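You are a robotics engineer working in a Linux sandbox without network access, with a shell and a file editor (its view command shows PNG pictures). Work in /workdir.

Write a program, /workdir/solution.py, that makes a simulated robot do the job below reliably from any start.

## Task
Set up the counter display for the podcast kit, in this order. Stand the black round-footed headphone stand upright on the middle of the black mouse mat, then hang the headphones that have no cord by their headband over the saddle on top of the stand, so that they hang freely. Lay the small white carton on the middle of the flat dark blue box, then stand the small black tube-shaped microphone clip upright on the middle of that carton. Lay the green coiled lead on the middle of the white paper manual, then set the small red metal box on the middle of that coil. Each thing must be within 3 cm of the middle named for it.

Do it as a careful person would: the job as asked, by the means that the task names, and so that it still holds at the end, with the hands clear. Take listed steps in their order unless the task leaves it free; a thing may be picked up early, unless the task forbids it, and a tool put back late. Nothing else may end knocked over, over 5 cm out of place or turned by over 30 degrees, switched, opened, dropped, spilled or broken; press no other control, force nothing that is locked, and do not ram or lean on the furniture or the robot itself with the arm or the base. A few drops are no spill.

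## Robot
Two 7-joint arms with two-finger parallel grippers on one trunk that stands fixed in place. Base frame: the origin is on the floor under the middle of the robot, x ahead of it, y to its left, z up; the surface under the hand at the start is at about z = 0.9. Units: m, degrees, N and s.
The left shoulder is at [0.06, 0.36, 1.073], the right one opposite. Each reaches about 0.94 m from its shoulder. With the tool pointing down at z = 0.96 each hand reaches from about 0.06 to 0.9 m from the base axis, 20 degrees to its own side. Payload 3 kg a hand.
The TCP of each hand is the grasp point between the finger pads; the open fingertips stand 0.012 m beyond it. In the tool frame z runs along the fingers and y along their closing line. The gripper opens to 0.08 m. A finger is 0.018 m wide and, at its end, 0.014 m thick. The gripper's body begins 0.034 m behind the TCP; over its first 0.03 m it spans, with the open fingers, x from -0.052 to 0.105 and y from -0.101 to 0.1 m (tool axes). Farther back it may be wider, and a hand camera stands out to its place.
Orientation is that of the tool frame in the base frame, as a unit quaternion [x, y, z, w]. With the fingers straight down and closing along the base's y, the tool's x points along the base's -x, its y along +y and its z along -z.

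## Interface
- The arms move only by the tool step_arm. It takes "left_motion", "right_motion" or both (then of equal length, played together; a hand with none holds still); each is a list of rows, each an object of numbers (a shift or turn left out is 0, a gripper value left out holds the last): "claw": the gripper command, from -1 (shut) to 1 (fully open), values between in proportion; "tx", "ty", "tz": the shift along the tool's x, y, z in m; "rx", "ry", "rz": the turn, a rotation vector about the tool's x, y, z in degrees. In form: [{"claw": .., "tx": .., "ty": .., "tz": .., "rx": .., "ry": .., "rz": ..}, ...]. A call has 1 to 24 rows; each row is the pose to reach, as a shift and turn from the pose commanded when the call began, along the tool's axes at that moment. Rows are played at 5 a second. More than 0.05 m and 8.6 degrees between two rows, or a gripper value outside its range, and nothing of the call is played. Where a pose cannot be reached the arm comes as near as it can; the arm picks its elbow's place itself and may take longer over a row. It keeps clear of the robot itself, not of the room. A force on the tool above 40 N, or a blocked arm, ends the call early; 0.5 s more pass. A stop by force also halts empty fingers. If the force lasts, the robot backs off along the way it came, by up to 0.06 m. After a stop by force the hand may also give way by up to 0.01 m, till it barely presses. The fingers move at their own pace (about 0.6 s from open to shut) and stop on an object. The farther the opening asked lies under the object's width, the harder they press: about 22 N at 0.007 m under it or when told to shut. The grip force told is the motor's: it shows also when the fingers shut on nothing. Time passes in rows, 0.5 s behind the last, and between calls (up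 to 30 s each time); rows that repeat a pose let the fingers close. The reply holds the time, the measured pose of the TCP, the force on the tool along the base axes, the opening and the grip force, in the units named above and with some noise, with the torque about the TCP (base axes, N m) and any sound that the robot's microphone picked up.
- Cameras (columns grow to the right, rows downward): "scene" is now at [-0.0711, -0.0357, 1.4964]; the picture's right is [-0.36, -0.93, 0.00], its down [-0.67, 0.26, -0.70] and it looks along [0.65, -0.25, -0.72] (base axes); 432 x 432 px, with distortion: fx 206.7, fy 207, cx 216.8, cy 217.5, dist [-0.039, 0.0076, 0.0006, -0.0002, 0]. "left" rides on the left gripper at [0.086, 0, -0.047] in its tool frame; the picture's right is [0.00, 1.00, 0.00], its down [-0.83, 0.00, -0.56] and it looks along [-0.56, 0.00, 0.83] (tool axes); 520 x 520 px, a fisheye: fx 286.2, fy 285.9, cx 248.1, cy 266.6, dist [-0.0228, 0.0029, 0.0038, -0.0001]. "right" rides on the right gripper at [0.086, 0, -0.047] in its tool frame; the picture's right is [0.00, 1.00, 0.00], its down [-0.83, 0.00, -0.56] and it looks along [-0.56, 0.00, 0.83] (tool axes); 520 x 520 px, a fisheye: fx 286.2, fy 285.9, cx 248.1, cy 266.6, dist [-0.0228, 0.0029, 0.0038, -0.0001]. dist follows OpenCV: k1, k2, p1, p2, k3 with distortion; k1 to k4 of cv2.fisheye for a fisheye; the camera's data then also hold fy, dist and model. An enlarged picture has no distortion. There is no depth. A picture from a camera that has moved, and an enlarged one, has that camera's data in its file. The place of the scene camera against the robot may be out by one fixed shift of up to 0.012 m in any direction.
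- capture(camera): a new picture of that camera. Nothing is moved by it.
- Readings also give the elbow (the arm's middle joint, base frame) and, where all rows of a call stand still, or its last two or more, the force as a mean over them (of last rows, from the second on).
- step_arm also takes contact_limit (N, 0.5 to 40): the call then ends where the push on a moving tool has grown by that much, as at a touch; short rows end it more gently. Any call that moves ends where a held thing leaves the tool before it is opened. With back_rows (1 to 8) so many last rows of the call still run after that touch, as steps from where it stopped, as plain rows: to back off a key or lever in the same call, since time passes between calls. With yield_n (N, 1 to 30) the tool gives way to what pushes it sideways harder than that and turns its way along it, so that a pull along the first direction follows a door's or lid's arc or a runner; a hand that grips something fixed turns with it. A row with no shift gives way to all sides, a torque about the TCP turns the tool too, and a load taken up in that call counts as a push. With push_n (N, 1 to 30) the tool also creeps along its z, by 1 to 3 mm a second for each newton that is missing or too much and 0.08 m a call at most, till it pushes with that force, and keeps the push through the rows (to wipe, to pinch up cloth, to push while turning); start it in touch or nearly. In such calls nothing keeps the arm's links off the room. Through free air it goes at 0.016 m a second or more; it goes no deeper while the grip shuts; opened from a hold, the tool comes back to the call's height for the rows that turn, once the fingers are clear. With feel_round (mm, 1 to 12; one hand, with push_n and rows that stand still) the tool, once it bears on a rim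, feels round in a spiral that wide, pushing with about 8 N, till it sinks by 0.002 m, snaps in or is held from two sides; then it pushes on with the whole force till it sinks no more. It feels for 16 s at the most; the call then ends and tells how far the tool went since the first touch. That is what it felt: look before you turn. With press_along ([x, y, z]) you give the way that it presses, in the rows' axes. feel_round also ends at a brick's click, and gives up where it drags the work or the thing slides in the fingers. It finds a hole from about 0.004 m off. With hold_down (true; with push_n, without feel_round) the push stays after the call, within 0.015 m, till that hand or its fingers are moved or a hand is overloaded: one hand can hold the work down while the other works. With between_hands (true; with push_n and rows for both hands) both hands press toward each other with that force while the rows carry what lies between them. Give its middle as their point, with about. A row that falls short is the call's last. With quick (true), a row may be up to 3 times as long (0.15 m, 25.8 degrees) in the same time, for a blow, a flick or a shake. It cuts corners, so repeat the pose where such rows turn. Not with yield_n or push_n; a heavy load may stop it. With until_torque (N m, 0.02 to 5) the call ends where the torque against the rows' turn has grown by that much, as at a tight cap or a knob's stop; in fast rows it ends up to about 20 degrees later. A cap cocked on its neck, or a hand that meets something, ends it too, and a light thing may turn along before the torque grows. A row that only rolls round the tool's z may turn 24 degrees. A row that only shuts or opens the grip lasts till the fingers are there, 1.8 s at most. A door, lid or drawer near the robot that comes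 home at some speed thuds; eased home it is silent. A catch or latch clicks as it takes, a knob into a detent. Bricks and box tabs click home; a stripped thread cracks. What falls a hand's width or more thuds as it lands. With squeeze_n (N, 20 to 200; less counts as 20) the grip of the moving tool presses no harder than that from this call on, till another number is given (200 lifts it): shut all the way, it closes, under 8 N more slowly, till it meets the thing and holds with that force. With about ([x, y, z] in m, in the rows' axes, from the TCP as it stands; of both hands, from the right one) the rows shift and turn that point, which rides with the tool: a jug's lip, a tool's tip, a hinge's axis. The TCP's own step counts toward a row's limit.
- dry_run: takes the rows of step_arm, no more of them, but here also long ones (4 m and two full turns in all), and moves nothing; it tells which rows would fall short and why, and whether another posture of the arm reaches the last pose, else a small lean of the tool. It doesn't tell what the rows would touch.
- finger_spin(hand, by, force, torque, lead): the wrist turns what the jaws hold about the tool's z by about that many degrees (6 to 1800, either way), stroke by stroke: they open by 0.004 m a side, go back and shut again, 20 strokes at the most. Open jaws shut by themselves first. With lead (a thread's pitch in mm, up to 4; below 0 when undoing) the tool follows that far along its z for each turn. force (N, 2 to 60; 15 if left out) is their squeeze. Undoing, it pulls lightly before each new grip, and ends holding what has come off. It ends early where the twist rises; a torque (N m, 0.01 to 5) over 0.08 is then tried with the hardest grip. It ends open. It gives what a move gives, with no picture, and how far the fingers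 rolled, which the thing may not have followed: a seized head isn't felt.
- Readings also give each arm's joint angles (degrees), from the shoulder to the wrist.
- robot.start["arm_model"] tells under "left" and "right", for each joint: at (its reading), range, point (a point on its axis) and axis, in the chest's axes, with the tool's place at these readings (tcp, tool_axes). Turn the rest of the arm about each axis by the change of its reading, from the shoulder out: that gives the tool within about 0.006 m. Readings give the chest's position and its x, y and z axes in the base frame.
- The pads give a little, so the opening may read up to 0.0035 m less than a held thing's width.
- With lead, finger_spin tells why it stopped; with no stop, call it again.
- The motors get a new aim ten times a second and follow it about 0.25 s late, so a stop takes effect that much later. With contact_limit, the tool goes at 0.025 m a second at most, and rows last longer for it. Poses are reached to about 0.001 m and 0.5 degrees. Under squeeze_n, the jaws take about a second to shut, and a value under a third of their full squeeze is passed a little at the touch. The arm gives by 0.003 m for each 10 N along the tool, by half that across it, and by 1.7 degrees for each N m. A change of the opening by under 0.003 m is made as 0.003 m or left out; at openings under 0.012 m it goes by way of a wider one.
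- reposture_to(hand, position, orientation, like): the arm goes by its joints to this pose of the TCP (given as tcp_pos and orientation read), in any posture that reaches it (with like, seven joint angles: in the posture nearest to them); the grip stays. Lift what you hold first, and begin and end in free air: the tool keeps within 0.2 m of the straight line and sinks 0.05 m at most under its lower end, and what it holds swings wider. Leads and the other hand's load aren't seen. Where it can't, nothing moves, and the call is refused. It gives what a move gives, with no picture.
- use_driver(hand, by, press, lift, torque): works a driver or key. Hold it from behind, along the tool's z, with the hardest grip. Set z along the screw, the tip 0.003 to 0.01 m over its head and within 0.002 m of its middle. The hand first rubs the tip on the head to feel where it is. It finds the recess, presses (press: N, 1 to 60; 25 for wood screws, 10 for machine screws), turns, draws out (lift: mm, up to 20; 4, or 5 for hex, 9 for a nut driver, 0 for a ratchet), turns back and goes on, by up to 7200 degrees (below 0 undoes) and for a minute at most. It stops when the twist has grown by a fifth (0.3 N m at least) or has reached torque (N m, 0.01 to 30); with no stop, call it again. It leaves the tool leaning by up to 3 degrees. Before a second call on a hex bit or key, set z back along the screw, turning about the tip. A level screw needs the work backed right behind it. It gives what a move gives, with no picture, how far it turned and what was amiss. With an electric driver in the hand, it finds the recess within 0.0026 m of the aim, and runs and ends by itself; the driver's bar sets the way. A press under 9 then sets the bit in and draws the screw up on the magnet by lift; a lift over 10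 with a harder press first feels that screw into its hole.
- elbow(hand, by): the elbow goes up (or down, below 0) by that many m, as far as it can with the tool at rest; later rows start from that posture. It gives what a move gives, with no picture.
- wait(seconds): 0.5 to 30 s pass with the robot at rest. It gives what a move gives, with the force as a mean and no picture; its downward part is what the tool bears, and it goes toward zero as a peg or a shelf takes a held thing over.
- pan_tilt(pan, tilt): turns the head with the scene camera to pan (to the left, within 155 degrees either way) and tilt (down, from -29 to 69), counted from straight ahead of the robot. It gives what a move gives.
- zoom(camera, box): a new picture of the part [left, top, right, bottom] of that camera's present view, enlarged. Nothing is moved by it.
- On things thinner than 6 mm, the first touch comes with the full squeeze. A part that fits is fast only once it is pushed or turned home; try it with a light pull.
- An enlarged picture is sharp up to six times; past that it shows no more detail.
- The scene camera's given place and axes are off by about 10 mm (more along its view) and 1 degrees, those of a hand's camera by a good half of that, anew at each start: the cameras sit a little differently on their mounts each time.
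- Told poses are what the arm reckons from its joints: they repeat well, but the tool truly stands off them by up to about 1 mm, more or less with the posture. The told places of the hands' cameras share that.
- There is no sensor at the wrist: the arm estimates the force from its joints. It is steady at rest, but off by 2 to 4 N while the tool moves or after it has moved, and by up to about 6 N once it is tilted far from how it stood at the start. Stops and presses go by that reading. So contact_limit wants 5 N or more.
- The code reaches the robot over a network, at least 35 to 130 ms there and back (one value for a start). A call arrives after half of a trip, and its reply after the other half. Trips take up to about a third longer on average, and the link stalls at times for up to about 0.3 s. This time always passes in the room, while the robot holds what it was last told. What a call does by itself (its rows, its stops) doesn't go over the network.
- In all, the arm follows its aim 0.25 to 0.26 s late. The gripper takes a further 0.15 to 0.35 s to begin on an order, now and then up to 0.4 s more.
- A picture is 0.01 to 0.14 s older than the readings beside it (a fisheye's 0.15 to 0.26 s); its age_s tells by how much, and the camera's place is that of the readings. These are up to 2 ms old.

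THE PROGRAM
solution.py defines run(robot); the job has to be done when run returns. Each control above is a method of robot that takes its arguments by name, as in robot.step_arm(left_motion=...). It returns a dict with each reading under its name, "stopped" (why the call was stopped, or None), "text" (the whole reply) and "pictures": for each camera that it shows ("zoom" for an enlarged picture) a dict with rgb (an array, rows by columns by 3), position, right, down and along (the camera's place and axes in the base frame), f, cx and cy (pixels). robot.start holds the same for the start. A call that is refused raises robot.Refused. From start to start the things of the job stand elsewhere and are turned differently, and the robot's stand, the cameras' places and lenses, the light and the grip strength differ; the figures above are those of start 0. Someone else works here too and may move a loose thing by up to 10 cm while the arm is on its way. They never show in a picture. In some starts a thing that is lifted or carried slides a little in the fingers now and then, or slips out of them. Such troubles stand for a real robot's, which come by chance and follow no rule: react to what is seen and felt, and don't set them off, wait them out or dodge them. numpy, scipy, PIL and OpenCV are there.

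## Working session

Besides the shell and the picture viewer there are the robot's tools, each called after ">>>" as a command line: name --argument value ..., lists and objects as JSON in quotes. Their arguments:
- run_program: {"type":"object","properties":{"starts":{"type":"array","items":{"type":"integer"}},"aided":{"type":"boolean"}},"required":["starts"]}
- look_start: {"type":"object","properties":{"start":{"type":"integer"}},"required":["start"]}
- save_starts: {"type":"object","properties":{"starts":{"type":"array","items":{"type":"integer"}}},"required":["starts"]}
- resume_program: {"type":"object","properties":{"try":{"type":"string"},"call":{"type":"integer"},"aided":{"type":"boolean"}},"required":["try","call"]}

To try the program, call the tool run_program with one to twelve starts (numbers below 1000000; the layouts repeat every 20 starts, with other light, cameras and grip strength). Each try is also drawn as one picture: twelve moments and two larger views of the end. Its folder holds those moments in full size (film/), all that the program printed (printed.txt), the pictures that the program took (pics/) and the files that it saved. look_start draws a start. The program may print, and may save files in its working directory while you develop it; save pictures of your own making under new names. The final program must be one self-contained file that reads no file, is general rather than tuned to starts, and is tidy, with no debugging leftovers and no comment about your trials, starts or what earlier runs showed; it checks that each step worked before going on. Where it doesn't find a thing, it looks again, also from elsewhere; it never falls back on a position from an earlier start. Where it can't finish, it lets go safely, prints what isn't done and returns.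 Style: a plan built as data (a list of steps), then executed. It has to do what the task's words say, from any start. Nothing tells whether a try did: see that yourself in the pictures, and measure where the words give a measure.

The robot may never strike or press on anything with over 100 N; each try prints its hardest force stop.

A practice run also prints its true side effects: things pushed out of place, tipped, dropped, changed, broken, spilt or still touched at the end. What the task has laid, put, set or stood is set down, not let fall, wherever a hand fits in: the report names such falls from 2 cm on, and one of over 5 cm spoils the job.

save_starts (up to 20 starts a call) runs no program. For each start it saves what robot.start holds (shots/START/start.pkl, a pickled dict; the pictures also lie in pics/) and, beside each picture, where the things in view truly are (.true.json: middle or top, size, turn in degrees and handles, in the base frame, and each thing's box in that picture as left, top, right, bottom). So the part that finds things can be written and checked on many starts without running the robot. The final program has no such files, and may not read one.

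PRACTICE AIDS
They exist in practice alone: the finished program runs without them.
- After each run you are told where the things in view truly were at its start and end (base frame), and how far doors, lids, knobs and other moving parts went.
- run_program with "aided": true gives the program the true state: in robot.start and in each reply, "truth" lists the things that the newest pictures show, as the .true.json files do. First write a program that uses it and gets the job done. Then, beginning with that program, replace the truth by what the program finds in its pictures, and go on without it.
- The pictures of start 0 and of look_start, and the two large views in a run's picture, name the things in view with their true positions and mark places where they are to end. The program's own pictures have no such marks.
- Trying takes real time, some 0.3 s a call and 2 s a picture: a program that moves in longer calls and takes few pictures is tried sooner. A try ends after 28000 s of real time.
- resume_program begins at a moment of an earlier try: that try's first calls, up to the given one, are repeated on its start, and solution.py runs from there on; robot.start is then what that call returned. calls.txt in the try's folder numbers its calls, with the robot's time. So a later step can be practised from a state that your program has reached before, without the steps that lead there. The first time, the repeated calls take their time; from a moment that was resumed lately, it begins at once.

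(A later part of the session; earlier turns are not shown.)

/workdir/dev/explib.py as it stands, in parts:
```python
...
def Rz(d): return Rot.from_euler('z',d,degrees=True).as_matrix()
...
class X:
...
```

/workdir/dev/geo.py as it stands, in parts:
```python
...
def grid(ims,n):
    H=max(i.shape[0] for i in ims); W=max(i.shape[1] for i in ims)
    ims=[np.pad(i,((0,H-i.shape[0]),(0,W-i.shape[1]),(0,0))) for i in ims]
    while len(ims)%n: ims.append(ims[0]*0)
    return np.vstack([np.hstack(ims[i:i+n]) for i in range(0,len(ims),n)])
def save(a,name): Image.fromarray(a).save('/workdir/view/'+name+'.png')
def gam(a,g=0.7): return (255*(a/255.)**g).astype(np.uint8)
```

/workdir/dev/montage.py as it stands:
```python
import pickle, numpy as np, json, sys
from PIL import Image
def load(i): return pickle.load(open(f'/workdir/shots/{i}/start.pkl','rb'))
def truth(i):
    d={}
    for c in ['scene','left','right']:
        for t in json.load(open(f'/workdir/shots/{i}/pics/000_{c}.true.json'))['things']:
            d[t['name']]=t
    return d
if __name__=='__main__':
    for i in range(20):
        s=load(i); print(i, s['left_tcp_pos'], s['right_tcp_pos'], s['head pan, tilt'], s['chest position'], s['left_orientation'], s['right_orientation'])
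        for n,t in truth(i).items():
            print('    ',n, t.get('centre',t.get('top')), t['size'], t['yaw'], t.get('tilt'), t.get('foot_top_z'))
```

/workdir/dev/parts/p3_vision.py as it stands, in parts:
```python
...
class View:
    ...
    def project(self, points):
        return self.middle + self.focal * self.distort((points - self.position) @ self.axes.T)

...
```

View /workdir/start0/pics/000_scene.png

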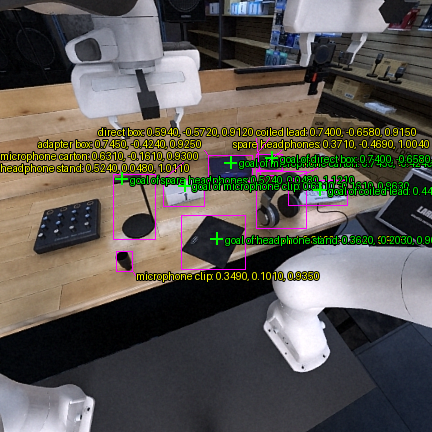

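```bash
cd /workdir; python - <<'E'
import sys; sys.path.insert(0,'dev')
from montage import *
import numpy as np
s=load(0)
print(s.keys())
print(json.dumps(s['arm_model']))
for n,t in truth(0).items(): print(t)
for i in range(20):
    t=truth(i)
    print(i,' | '.join('%s %.2f %.2f %4.0f'%(k,*(t[n].get('centre',t[n].get('top'))[:2]),t[n]['yaw']) for k,n in [('st','headphone stand'),('mat','mouse mat'),('hp','spare headphones'),('ca','microphone carton'),('bl','adapter box'),('cl','microphone clip'),('co','coiled lead'),('ma','manual'),('re','direct box')] if n in t))
E
cat dev/shape0.py | head -60; ls runs runs/007_start0
```

```text
dict_keys(['stopped', 'text', 'clock', 'left_tcp_pos', 'left_orientation', 'left_ft_force', 'left_ft_torque', 'left_width', 'left_grip_force', 'left_joint angles', 'left_elbow', 'right_tcp_pos', 'right_orientation', 'right_ft_force', 'right_ft_torque', 'right_width', 'right_grip_force', 'right_joint angles', 'right_elbow', 'chest position', 'chest axes', 'head pan, tilt', 'pictures', 'arm_model'])
{"left": {"at": [53.58, -5.68, 3.61, 85.67, 0.35, 99.97, 57.26], "range": [[-164.0, 164.0], [-99.0, 99.0], [-164.0, 164.0], [6.0, 174.0], [-164.0, 164.0], [-33.0, 179.0], [-209.0, 119.0]], "point": [[0.06, 0.36, 0.0], [0.06, 0.36, 0.0], [0.0414, 0.3851, 0.3145], [0.0859, 0.3161, 0.3226], [0.2824, 0.0099, 0.4705], [0.2824, 0.0099, 0.4705], [0.33, -0.0641, 0.3635]], "axis": [[0.0, 0.0, -1.0], [0.8047, 0.5937, 0.0], [0.0587, -0.0796, -0.9951], [0.8403, 0.5421, 0.0062], [-0.533, 0.8282, -0.1735], [0.8409, 0.5412, 0.0002], [-0.0004, 0.0002, 1.0]], "slides": [false, false, false, false, false, false, false], "tcp": [0.3301, -0.0642, 0.2635], "tool_axes": [[-1.0, -0.0004, -0.0004], [-0.0004, 1.0, -0.0002], [0.0004, -0.0002, -1.0]]}, "right": {"at": [5.83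, -40.98, -5.91, 97.31, -4.57, 123.54, -1.11], "range": [[-164.0, 164.0], [-99.0, 99.0], [-164.0, 164.0], [6.0, 174.0], [-164.0, 164.0], [-33.0, 179.0], [-209.0, 119.0]], "point": [[0.06, -0.36, 0.0], [0.06, -0.36, 0.0], [-0.1462, -0.3811, 0.2386], [-0.0837, -0.3832, 0.2924], [0.1913, -0.3957, 0.5726], [0.1913, -0.3957, 0.5726], [0.2791, -0.3973, 0.4654]], "axis": [[0.0, 0.0, 1.0], [-0.1016, 0.9948, 0.0], [-0.6524, -0.0666, 0.755], [-0.0237, 0.9974, 0.0676], [0.8343, -0.0175, 0.551], [0.0203, 0.9998, 0.001], [-0.0017, 0.0011, -1.0]], "slides": [false, false, false, false, false, false, false], "tcp": [0.2789, -0.3972, 0.3654], "tool_axes": [[-1.0, 0.0008, 0.0017], [0.0008, 1.0, 0.0011], [-0.0017, 0.0011, -1.0]]}}
{'name': 'headphone stand', 'centre': [0.524, 0.048, 1.011], 'size': [0.124, 0.124, 0.222], 'yaw': 173.0, 'tilt': 0, 'foot_top_z': [0.9, 1.122], 'box': [392, 224, 462, 308]}
{'name': 'mouse mat', 'centre': [0.362, -0.203, 0.901], 'size': [0.197, 0.165, 0.003], 'yaw': -48.0, 'tilt': 0, 'foot_top_z': [0.9, 0.903], 'box': [278, 121, 389, 232]}
{'name': 'spare headphones', 'centre': [0.371, -0.469, 1.004], 'size': [0.178, 0.096, 0.208], 'yaw': 99.0, 'tilt': 0, 'foot_top_z': [0.9, 1.108], 'box': [152, 160, 259, 234]}
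{'name': 'headphone stand saddle', 'top': [0.524, 0.048, 1.121], 'size': [0.026, 0.05], 'yaw': 173.0}
{'name': 'microphone carton', 'centre': [0.631, -0.161, 0.93], 'size': [0.07, 0.16, 0.06], 'yaw': 0.0, 'tilt': 0, 'foot_top_z': [0.9, 0.96], 'box': [305, 268, 371, 303]}
{'name': 'adapter box', 'centre': [0.745, -0.424, 0.925], 'size': [0.14, 0.2, 0.05], 'yaw': 168.0, 'tilt': 0, 'foot_top_z': [0.9, 0.95], 'box': [197, 286, 280, 343]}
{'name': 'microphone clip', 'centre': [0.349, 0.101, 0.935], 'size': [0.038, 0.037, 0.07], 'yaw': 75.0, 'tilt': 0, 'foot_top_z': [0.9, 0.97], 'box': [440, 184, 466, 207]}
{'name': 'coiled lead', 'centre': [0.74, -0.658, 0.915], 'size': [0.125, 0.139, 0.03], 'yaw': 140.0, 'tilt': 0, 'foot_top_z': [0.9, 0.931], 'box': [134, 291, 179, 329]}
{'name': 'manual', 'centre': [0.447, -0.734, 0.907], 'size': [0.21, 0.15, 0.008], 'yaw': 78.0, 'tilt': 3, 'foot_top_z': [0.9, 0.915], 'box': [66, 175, 152, 253]}
{'name': 'direct box', 'centre': [0.594, -0.572, 0.912], 'size': [0.08, 0.052, 0.024], 'yaw': 80.0, 'tilt': 0, 'foot_top_z': [0.9, 0.924], 'box': [161, 256, 195, 281]}
0 st 0.52 0.05  173 | mat 0.36 -0.20  -48 | hp 0.37 -0.47   99 | ca 0.63 -0.16    0 | bl 0.74 -0.42  168 | cl 0.35 0.10   75 | co 0.74 -0.66  140 | ma 0.45 -0.73   78 | re 0.59 -0.57   80
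1 st 0.55 0.23   21 | mat 0.37 0.03 -178 | hp 0.53 -0.26  -11 | ca 0.77 0.36    0 | bl 0.70 -0.03   83 | cl 0.37 0.51  -75 | co 0.78 -0.43  -57 | ma 0.48 -0.58  -71 | re 0.80 -0.22  156
2 st 0.29 0.17   40 | mat 0.40 -0.04 -163 | hp 0.38 -0.40 -122 | ca 0.60 0.10    0 | bl 0.64 -0.26 -128 | cl 0.43 0.23  -74 | co 0.68 -0.71 -137 | ma 0.36 -0.73  159 | re 0.74 -0.43 -168
3 st 0.57 0.20 -178 | mat 0.42 0.00   44 | hp 0.42 -0.25    7 | ca 0.82 0.11    0 | bl 0.75 -0.12  109 | cl 0.47 0.35   45 | co 0.72 -0.51   36 | ma 0.39 -0.50   91 | re 0.66 -0.29  -18
4 st 0.28 0.20  102 | mat 0.27 -0.01  -70 | hp 0.42 -0.32 -162 | ca 0.58 0.19    0 | bl 0.58 -0.12  -77 | cl 0.47 0.31   39 | co 0.57 -0.62    5 | ma 0.27 -0.55 -123 | re 0.58 -0.39  107
5 st 0.33 0.10  106 | mat 0.37 -0.18   85 | hp 0.30 -0.41  118 | ca 0.53 -0.13    0 | bl 0.66 -0.35   10 | cl 0.36 0.31 -167 | co 0.69 -0.65  -81 | ma 0.39 -0.69  -69 | re 0.57 -0.60  -98
6 st 0.45 0.14  -52 | mat 0.38 -0.18   93 | hp 0.46 -0.42 -159 | ca 0.63 0.08    0 | bl 0.74 -0.16  175 | cl 0.34 0.30   28 | co 0.64 -0.51   -3 | ma 0.44 -0.66 -157 | re 0.69 -0.36   15
7 st 0.49 0.02   89 | mat 0.34 -0.17  150 | hp 0.35 -0.36 -169 | ca 0.68 -0.05    0 | bl 0.75 -0.33   18 | cl 0.27 0.09   34 | co 0.67 -0.70  -66 | ma 0.45 -0.71  -88 | re 0.58 -0.37   78
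8 st 0.43 0.05   19 | mat 0.50 -0.13  -90 | hp 0.42 -0.31   -1 | ca 0.69 0.01    0 | bl 0.78 -0.23 -176 | cl 0.39 0.48  -20 | co 0.67 -0.59  -11 | ma 0.43 -0.67 -133 | re 0.62 -0.37   89
9 st 0.35 0.14  107 | mat 0.30 -0.08   69 | hp 0.41 -0.31  -86 | ca 0.54 0.21    0 | bl 0.61 -0.23  -70 | cl 0.40 0.25  176 | co 0.73 -0.64 -178 | ma 0.37 -0.55  118 | re 0.68 -0.40  -39
10 st 0.39 0.18 -169 | mat 0.42 -0.04   97 | hp 0.41 -0.38    8 | ca 0.78 0.16    0 | bl 0.71 -0.14  -98 | cl 0.43 0.42   42 | co 0.73 -0.69   32 | ma 0.45 -0.76   67 | re 0.62 -0.35 -117
11 st 0.50 0.27   85 | mat 0.44 0.02 -179 | hp 0.43 -0.18 -176 | ca 0.71 0.17    0 | bl 0.78 -0.13   50 | cl 0.34 0.23   65 | co 0.71 -0.48  -86 | ma 0.49 -0.60   61 | re 0.78 -0.36  154
12 st 0.42 0.19  138 | mat 0.47 -0.02  -97 | hp 0.40 -0.30   92 | ca 0.73 0.07    0 | bl 0.79 -0.16  -38 | cl 0.46 0.58   25 | co 0.74 -0.66  123 | ma 0.49 -0.62   21 | re 0.71 -0.42 -135
13 st 0.45 0.27  105 | mat 0.40 0.05  -90 | hp 0.34 -0.13 -155 | ca 0.62 0.24    0 | bl 0.66 -0.06   91 | cl 0.47 0.39 -117 | co 0.72 -0.54   11 | ma 0.36 -0.65   44 | re 0.61 -0.21 -103
14 st 0.38 0.14  -38 | mat 0.42 -0.12  146 | hp 0.45 -0.37  -42 | ca 0.77 0.06    0 | bl 0.77 -0.19 -133 | cl 0.56 0.13   80 | co 0.70 -0.65  104 | ma 0.49 -0.66 -103 | re 0.65 -0.44   46
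15 st 0.55 0.32  -57 | mat 0.42 0.06  -98 | hp 0.41 -0.22    1 | ca 0.72 0.13    0 | bl 0.75 -0.14  158 | cl 0.34 0.47  158 | co 0.61 -0.65   -4 | ma 0.51 -0.45  -91 | re 0.78 -0.34   92
16 st 0.39 0.08 -118 | mat 0.38 -0.15 -101 | hp 0.48 -0.38  -55 | ca 0.62 -0.07    0 | bl 0.77 -0.25 -178 | cl 0.63 0.24  149 | co 0.79 -0.44  -80 | ma 0.51 -0.62 -113 | re 0.61 -0.44  -93
17 st 0.39 0.26   60 | mat 0.48 -0.02  124 | hp 0.47 -0.30 -126 | ca 0.64 0.03    0 | bl 0.82 0.05   53 | cl 0.59 0.35  139 | co 0.75 -0.63  -47 | ma 0.47 -0.52  135 | re 0.69 -0.28   -6
18 st 0.55 0.05  -87 | mat 0.41 -0.15  178 | hp 0.34 -0.36  -38 | ca 0.80 -0.09    0 | bl 0.66 -0.22  -14 | cl 0.47 0.24   48 | co 0.75 -0.50   69 | ma 0.48 -0.65 -172 | re 0.60 -0.46    5
19 st 0.37 0.01  -15 | mat 0.40 -0.26  -98 | hp 0.36 -0.51   99 | ca 0.72 -0.07    0 | bl 0.72 -0.30  166 | cl 0.31 0.20 -140 | co 0.71 -0.79   11 | ma 0.45 -0.86   79 | re 0.68 -0.54   15
import sys; sys.path.insert(0,'/workdir/dev')
from geo import *
np.set_printoptions(precision=4,suppress=True,linewidth=200)
d=dict(pickle.load(open('/workdir/runs/003_start0/rec.pkl','rb')))
e=dict(pickle.load(open('/workdir/runs/007_start0/rec.pkl','rb')))
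def loc(p,c,yaw): return (p-np.array([c[0],c[1],0.9]))@Rz(yaw)
S=(0.524,0.048)
for n,o in [('b',[('stand1',(308,430)),('saddle3',(332,272)),('saddle2',(236,193)),('saddle1',(228,249))]),('c',[('stand1',(305,460)),('saddle3',(326,316)),('saddle2',(317,213)),('saddle1',(333,262))]),('b low',[('stand1',(307,417)),('saddle3',(330,255)),('saddle1',(232,226))]),('post',[('stand1',(174,158)),('stand2',(243,193))])]:
    p,er=tri(*[(d[k],uv) for k,uv in o]); print(n,loc(p,S,173),er)
# headphones: front face plane y=-0.018 seen in hp1
H=(0.371,-0.469)
def plane(pic,uv,yl):
    r=rays(pic,uv)@Rz(99); o=loc(pic['position'],H,99); return o+r*((yl-o[1])/r[:,1])[:,None]
print(plane(d['hp1'],[(228,364),(290,364),(226,372),(292,372),(168,346),(163,354),(130,317),(121,325),(352,347),(358,354),(391,317),(398,325),(86,292),(104,292),(100,243),(117,243),(413,292),(430,292)],0.018))
print(plane(d['hp1'],[(208,200),(161,200),(140,200),(125,195),(308,200),(355,200),(377,200),(393,195)],0.0))
save(grid([cv2.resize(gam(d['coil1']['rgb']),None,fx=1.6,fy=1.6),cv2.resize(gam(ortho(d['coil1'],0.922,0.655,0.825,-0.743,-0.573,0.0002)),None,fx=1,fy=1),cv2.resize(gam(load(0)['pictures']['right']['rgb'][320:520,320:520]),None,fx=4,fy=4)],3),'a')
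runs:
002_start0
003_start0
004_start0
005_start0
005_start13
005_start19
007_start0

runs/007_start0:
calls.txt
film
film.png
pics
printed.txt
rec.pkl
solution.py
```

```bash
cd /workdir; python - <<'E'
import sys; sys.path.insert(0,'dev')
from geo import *
d=dict(pickle.load(open('/workdir/runs/003_start0/rec.pkl','rb')))
print(d.keys())
save(grid([gam(d[k]['rgb']) for k in ['hp1','hp2','hp3','clip1','clip2','coil1']],3),'a')
E
```

```text
dict_keys(['stand1', 'stand1_full', 'stand2', 'stand2_full', 'saddle1', 'saddle2', 'saddle3', 'clip1', 'clip2', 'hp1', 'hp1_full', 'hp2', 'hp2_full', 'hp3', 'hp4', 'coil1', 'coil1_full', 'coil2', 'coil2_full', 'red', 'scene'])
```

View /workdir/view/a.png

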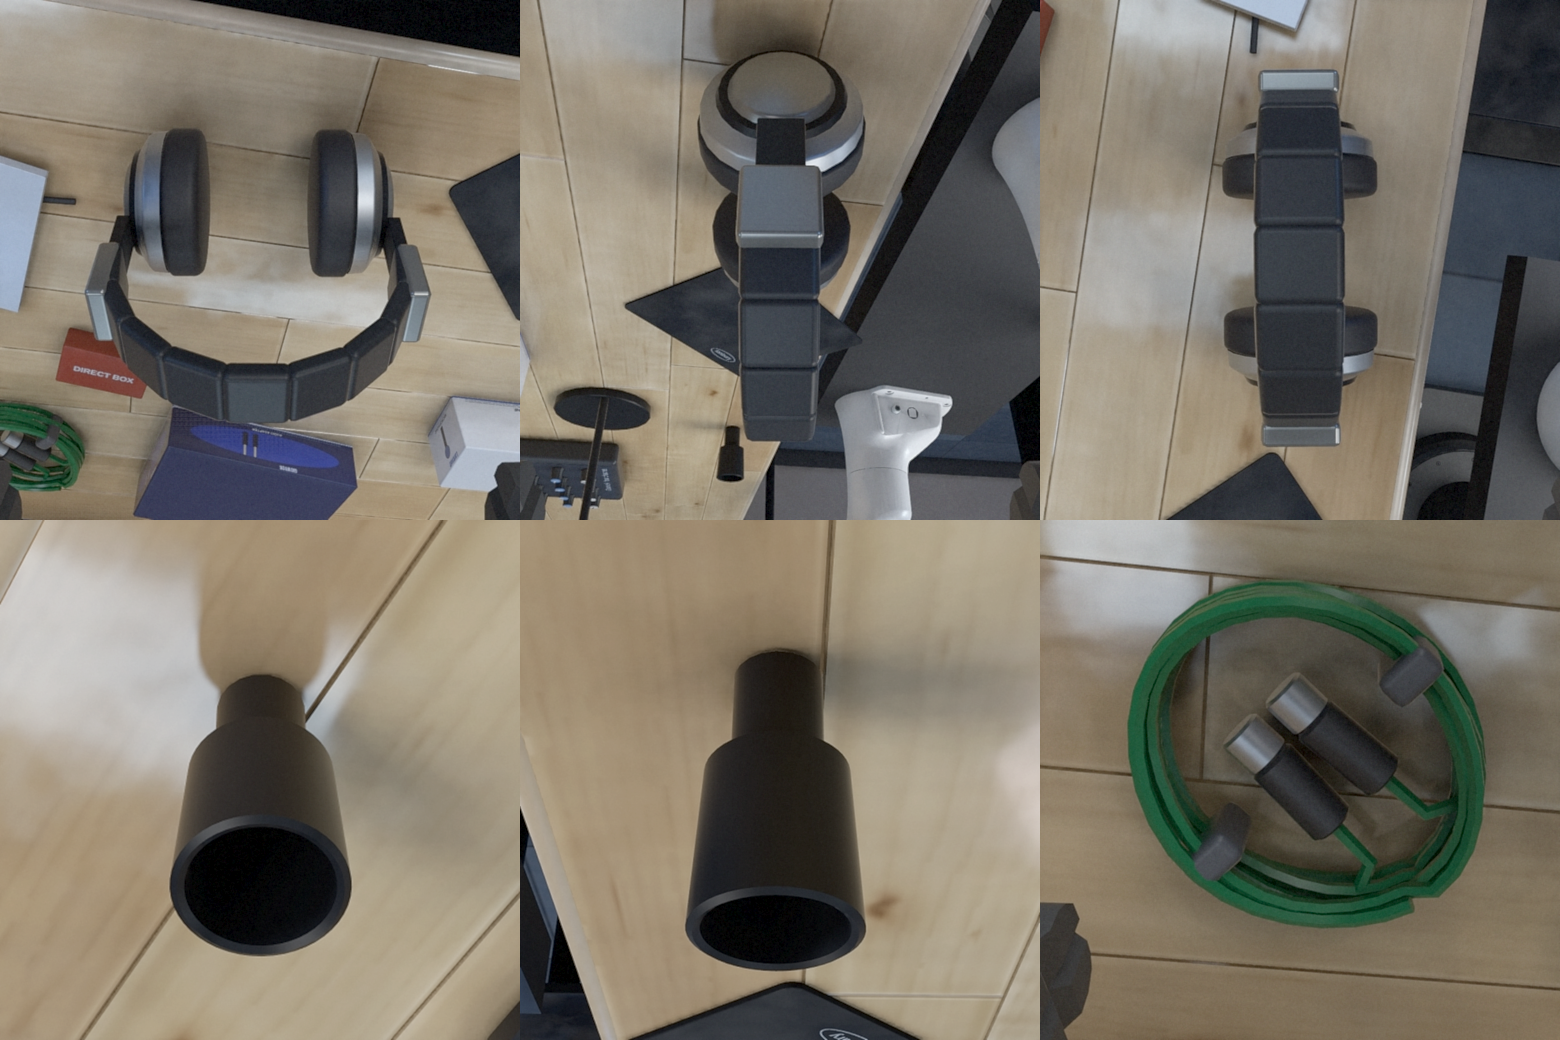

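```bash
cd /workdir; python - <<'E'
import sys; sys.path.insert(0,'dev')
from geo import *
import glob
names={}
for i in range(40):
    for n,t in truth(i).items(): names.setdefault(n,[]).append((i,t.get('centre',t.get('top')),t.get('size'),t.get('yaw')))
for n,v in names.items():
    if len(v)<40 or n not in ('headphone stand','mouse mat','spare headphones','microphone carton','adapter box','microphone clip','coiled lead','manual','direct box','headphone stand saddle'): print(n,len(v),v[:20])
d=dict(pickle.load(open('/workdir/runs/004_start0/rec.pkl','rb')))
print(d.keys())
save(grid([gam(load(i)['pictures']['left']['rgb']) for i in (12,1,8)]+[gam(load(i)['pictures']['right']['rgb']) for i in (12,1,19)],3),'a')
E
```

```text
rear case latch 2 [(18, [0.171, -0.726, 1.174], None, None), (20, [0.171, -0.826, 1.174], None, None)]
dict_keys(['r1', 'r2', 's1', 'r3', 's2', 's3', 's4', 'l1'])
```

View /workdir/view/a.png

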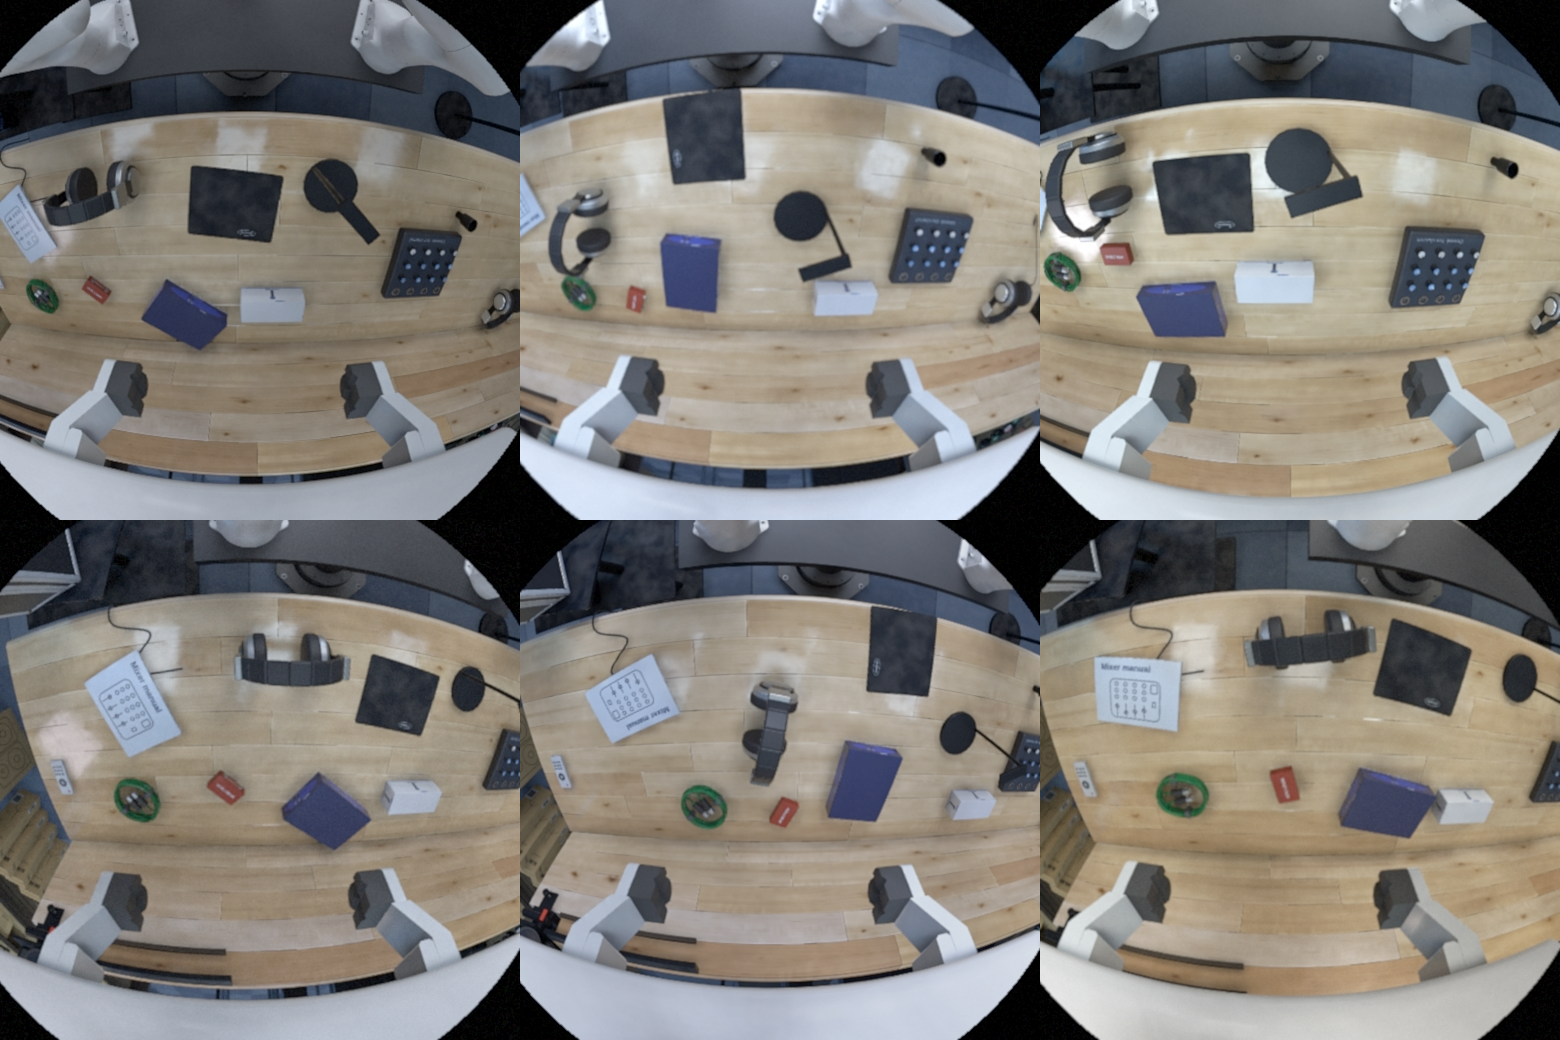

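```bash
cd /workdir; python - <<'E'
import sys; sys.path.insert(0,'dev')
from geo import *
np.set_printoptions(precision=4,suppress=True)
from scipy.spatial.transform import Rotation as Rot
for i in (12,8):
    s=load(i); pic=s['pictures']['left']; R=Rot.from_quat(s['left_orientation']).as_matrix(); p=np.array(s['left_tcp_pos'])
    if i==12: im=cv2.resize(gam(pic['rgb'][340:520,300:500]),None,fx=5,fy=5,interpolation=cv2.INTER_CUBIC)
    else: break
    # grid of tool-frame points on plane x=0.009
    for y in np.arange(0.04,0.101,0.01):
        for z in np.arange(0.012,-0.05,-0.01):
            uv=project(pic,p+R@np.array([0.009,y,z]))[0]
            cv2.circle(im,(int((uv[0]-300+.5)*5),int((uv[1]-340+.5)*5)),3,(255,0,0),-1)
# ortho of coil and mixer
d=dict(pickle.load(open('/workdir/runs/003_start0/rec.pkl','rb')))
def own(pic,c,yaw,z,h=0.08,res=0.0002):
    u=np.arange(-h,h,res); X,Y=np.meshgrid(u,-u)
    P=np.c_[X.ravel(),Y.ravel(),np.zeros(X.size)]@Rz(yaw).T+[c[0],c[1],z]
    uv=project(pic,P).reshape(*X.shape,2).astype(np.float32)
    o=gam(cv2.remap(pic['rgb'],uv[...,0],uv[...,1],cv2.INTER_LINEAR))
    for k in np.arange(-h,h+1e-6,h/8):
        j=int((k+h)/res); o[:,min(j,o.shape[1]-1)]=255; o[min(j,o.shape[0]-1)]=255
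    return o
save(grid([im,own(d['coil1'],(0.74,-0.658),140,0.92),own(d['coil2'],(0.74,-0.658),140,0.92),own(load(8)['pictures']['left'],(0.6,0.5),0,0.935,0.16,0.0004)],2),'a')
E
```

```text
(no output)
```

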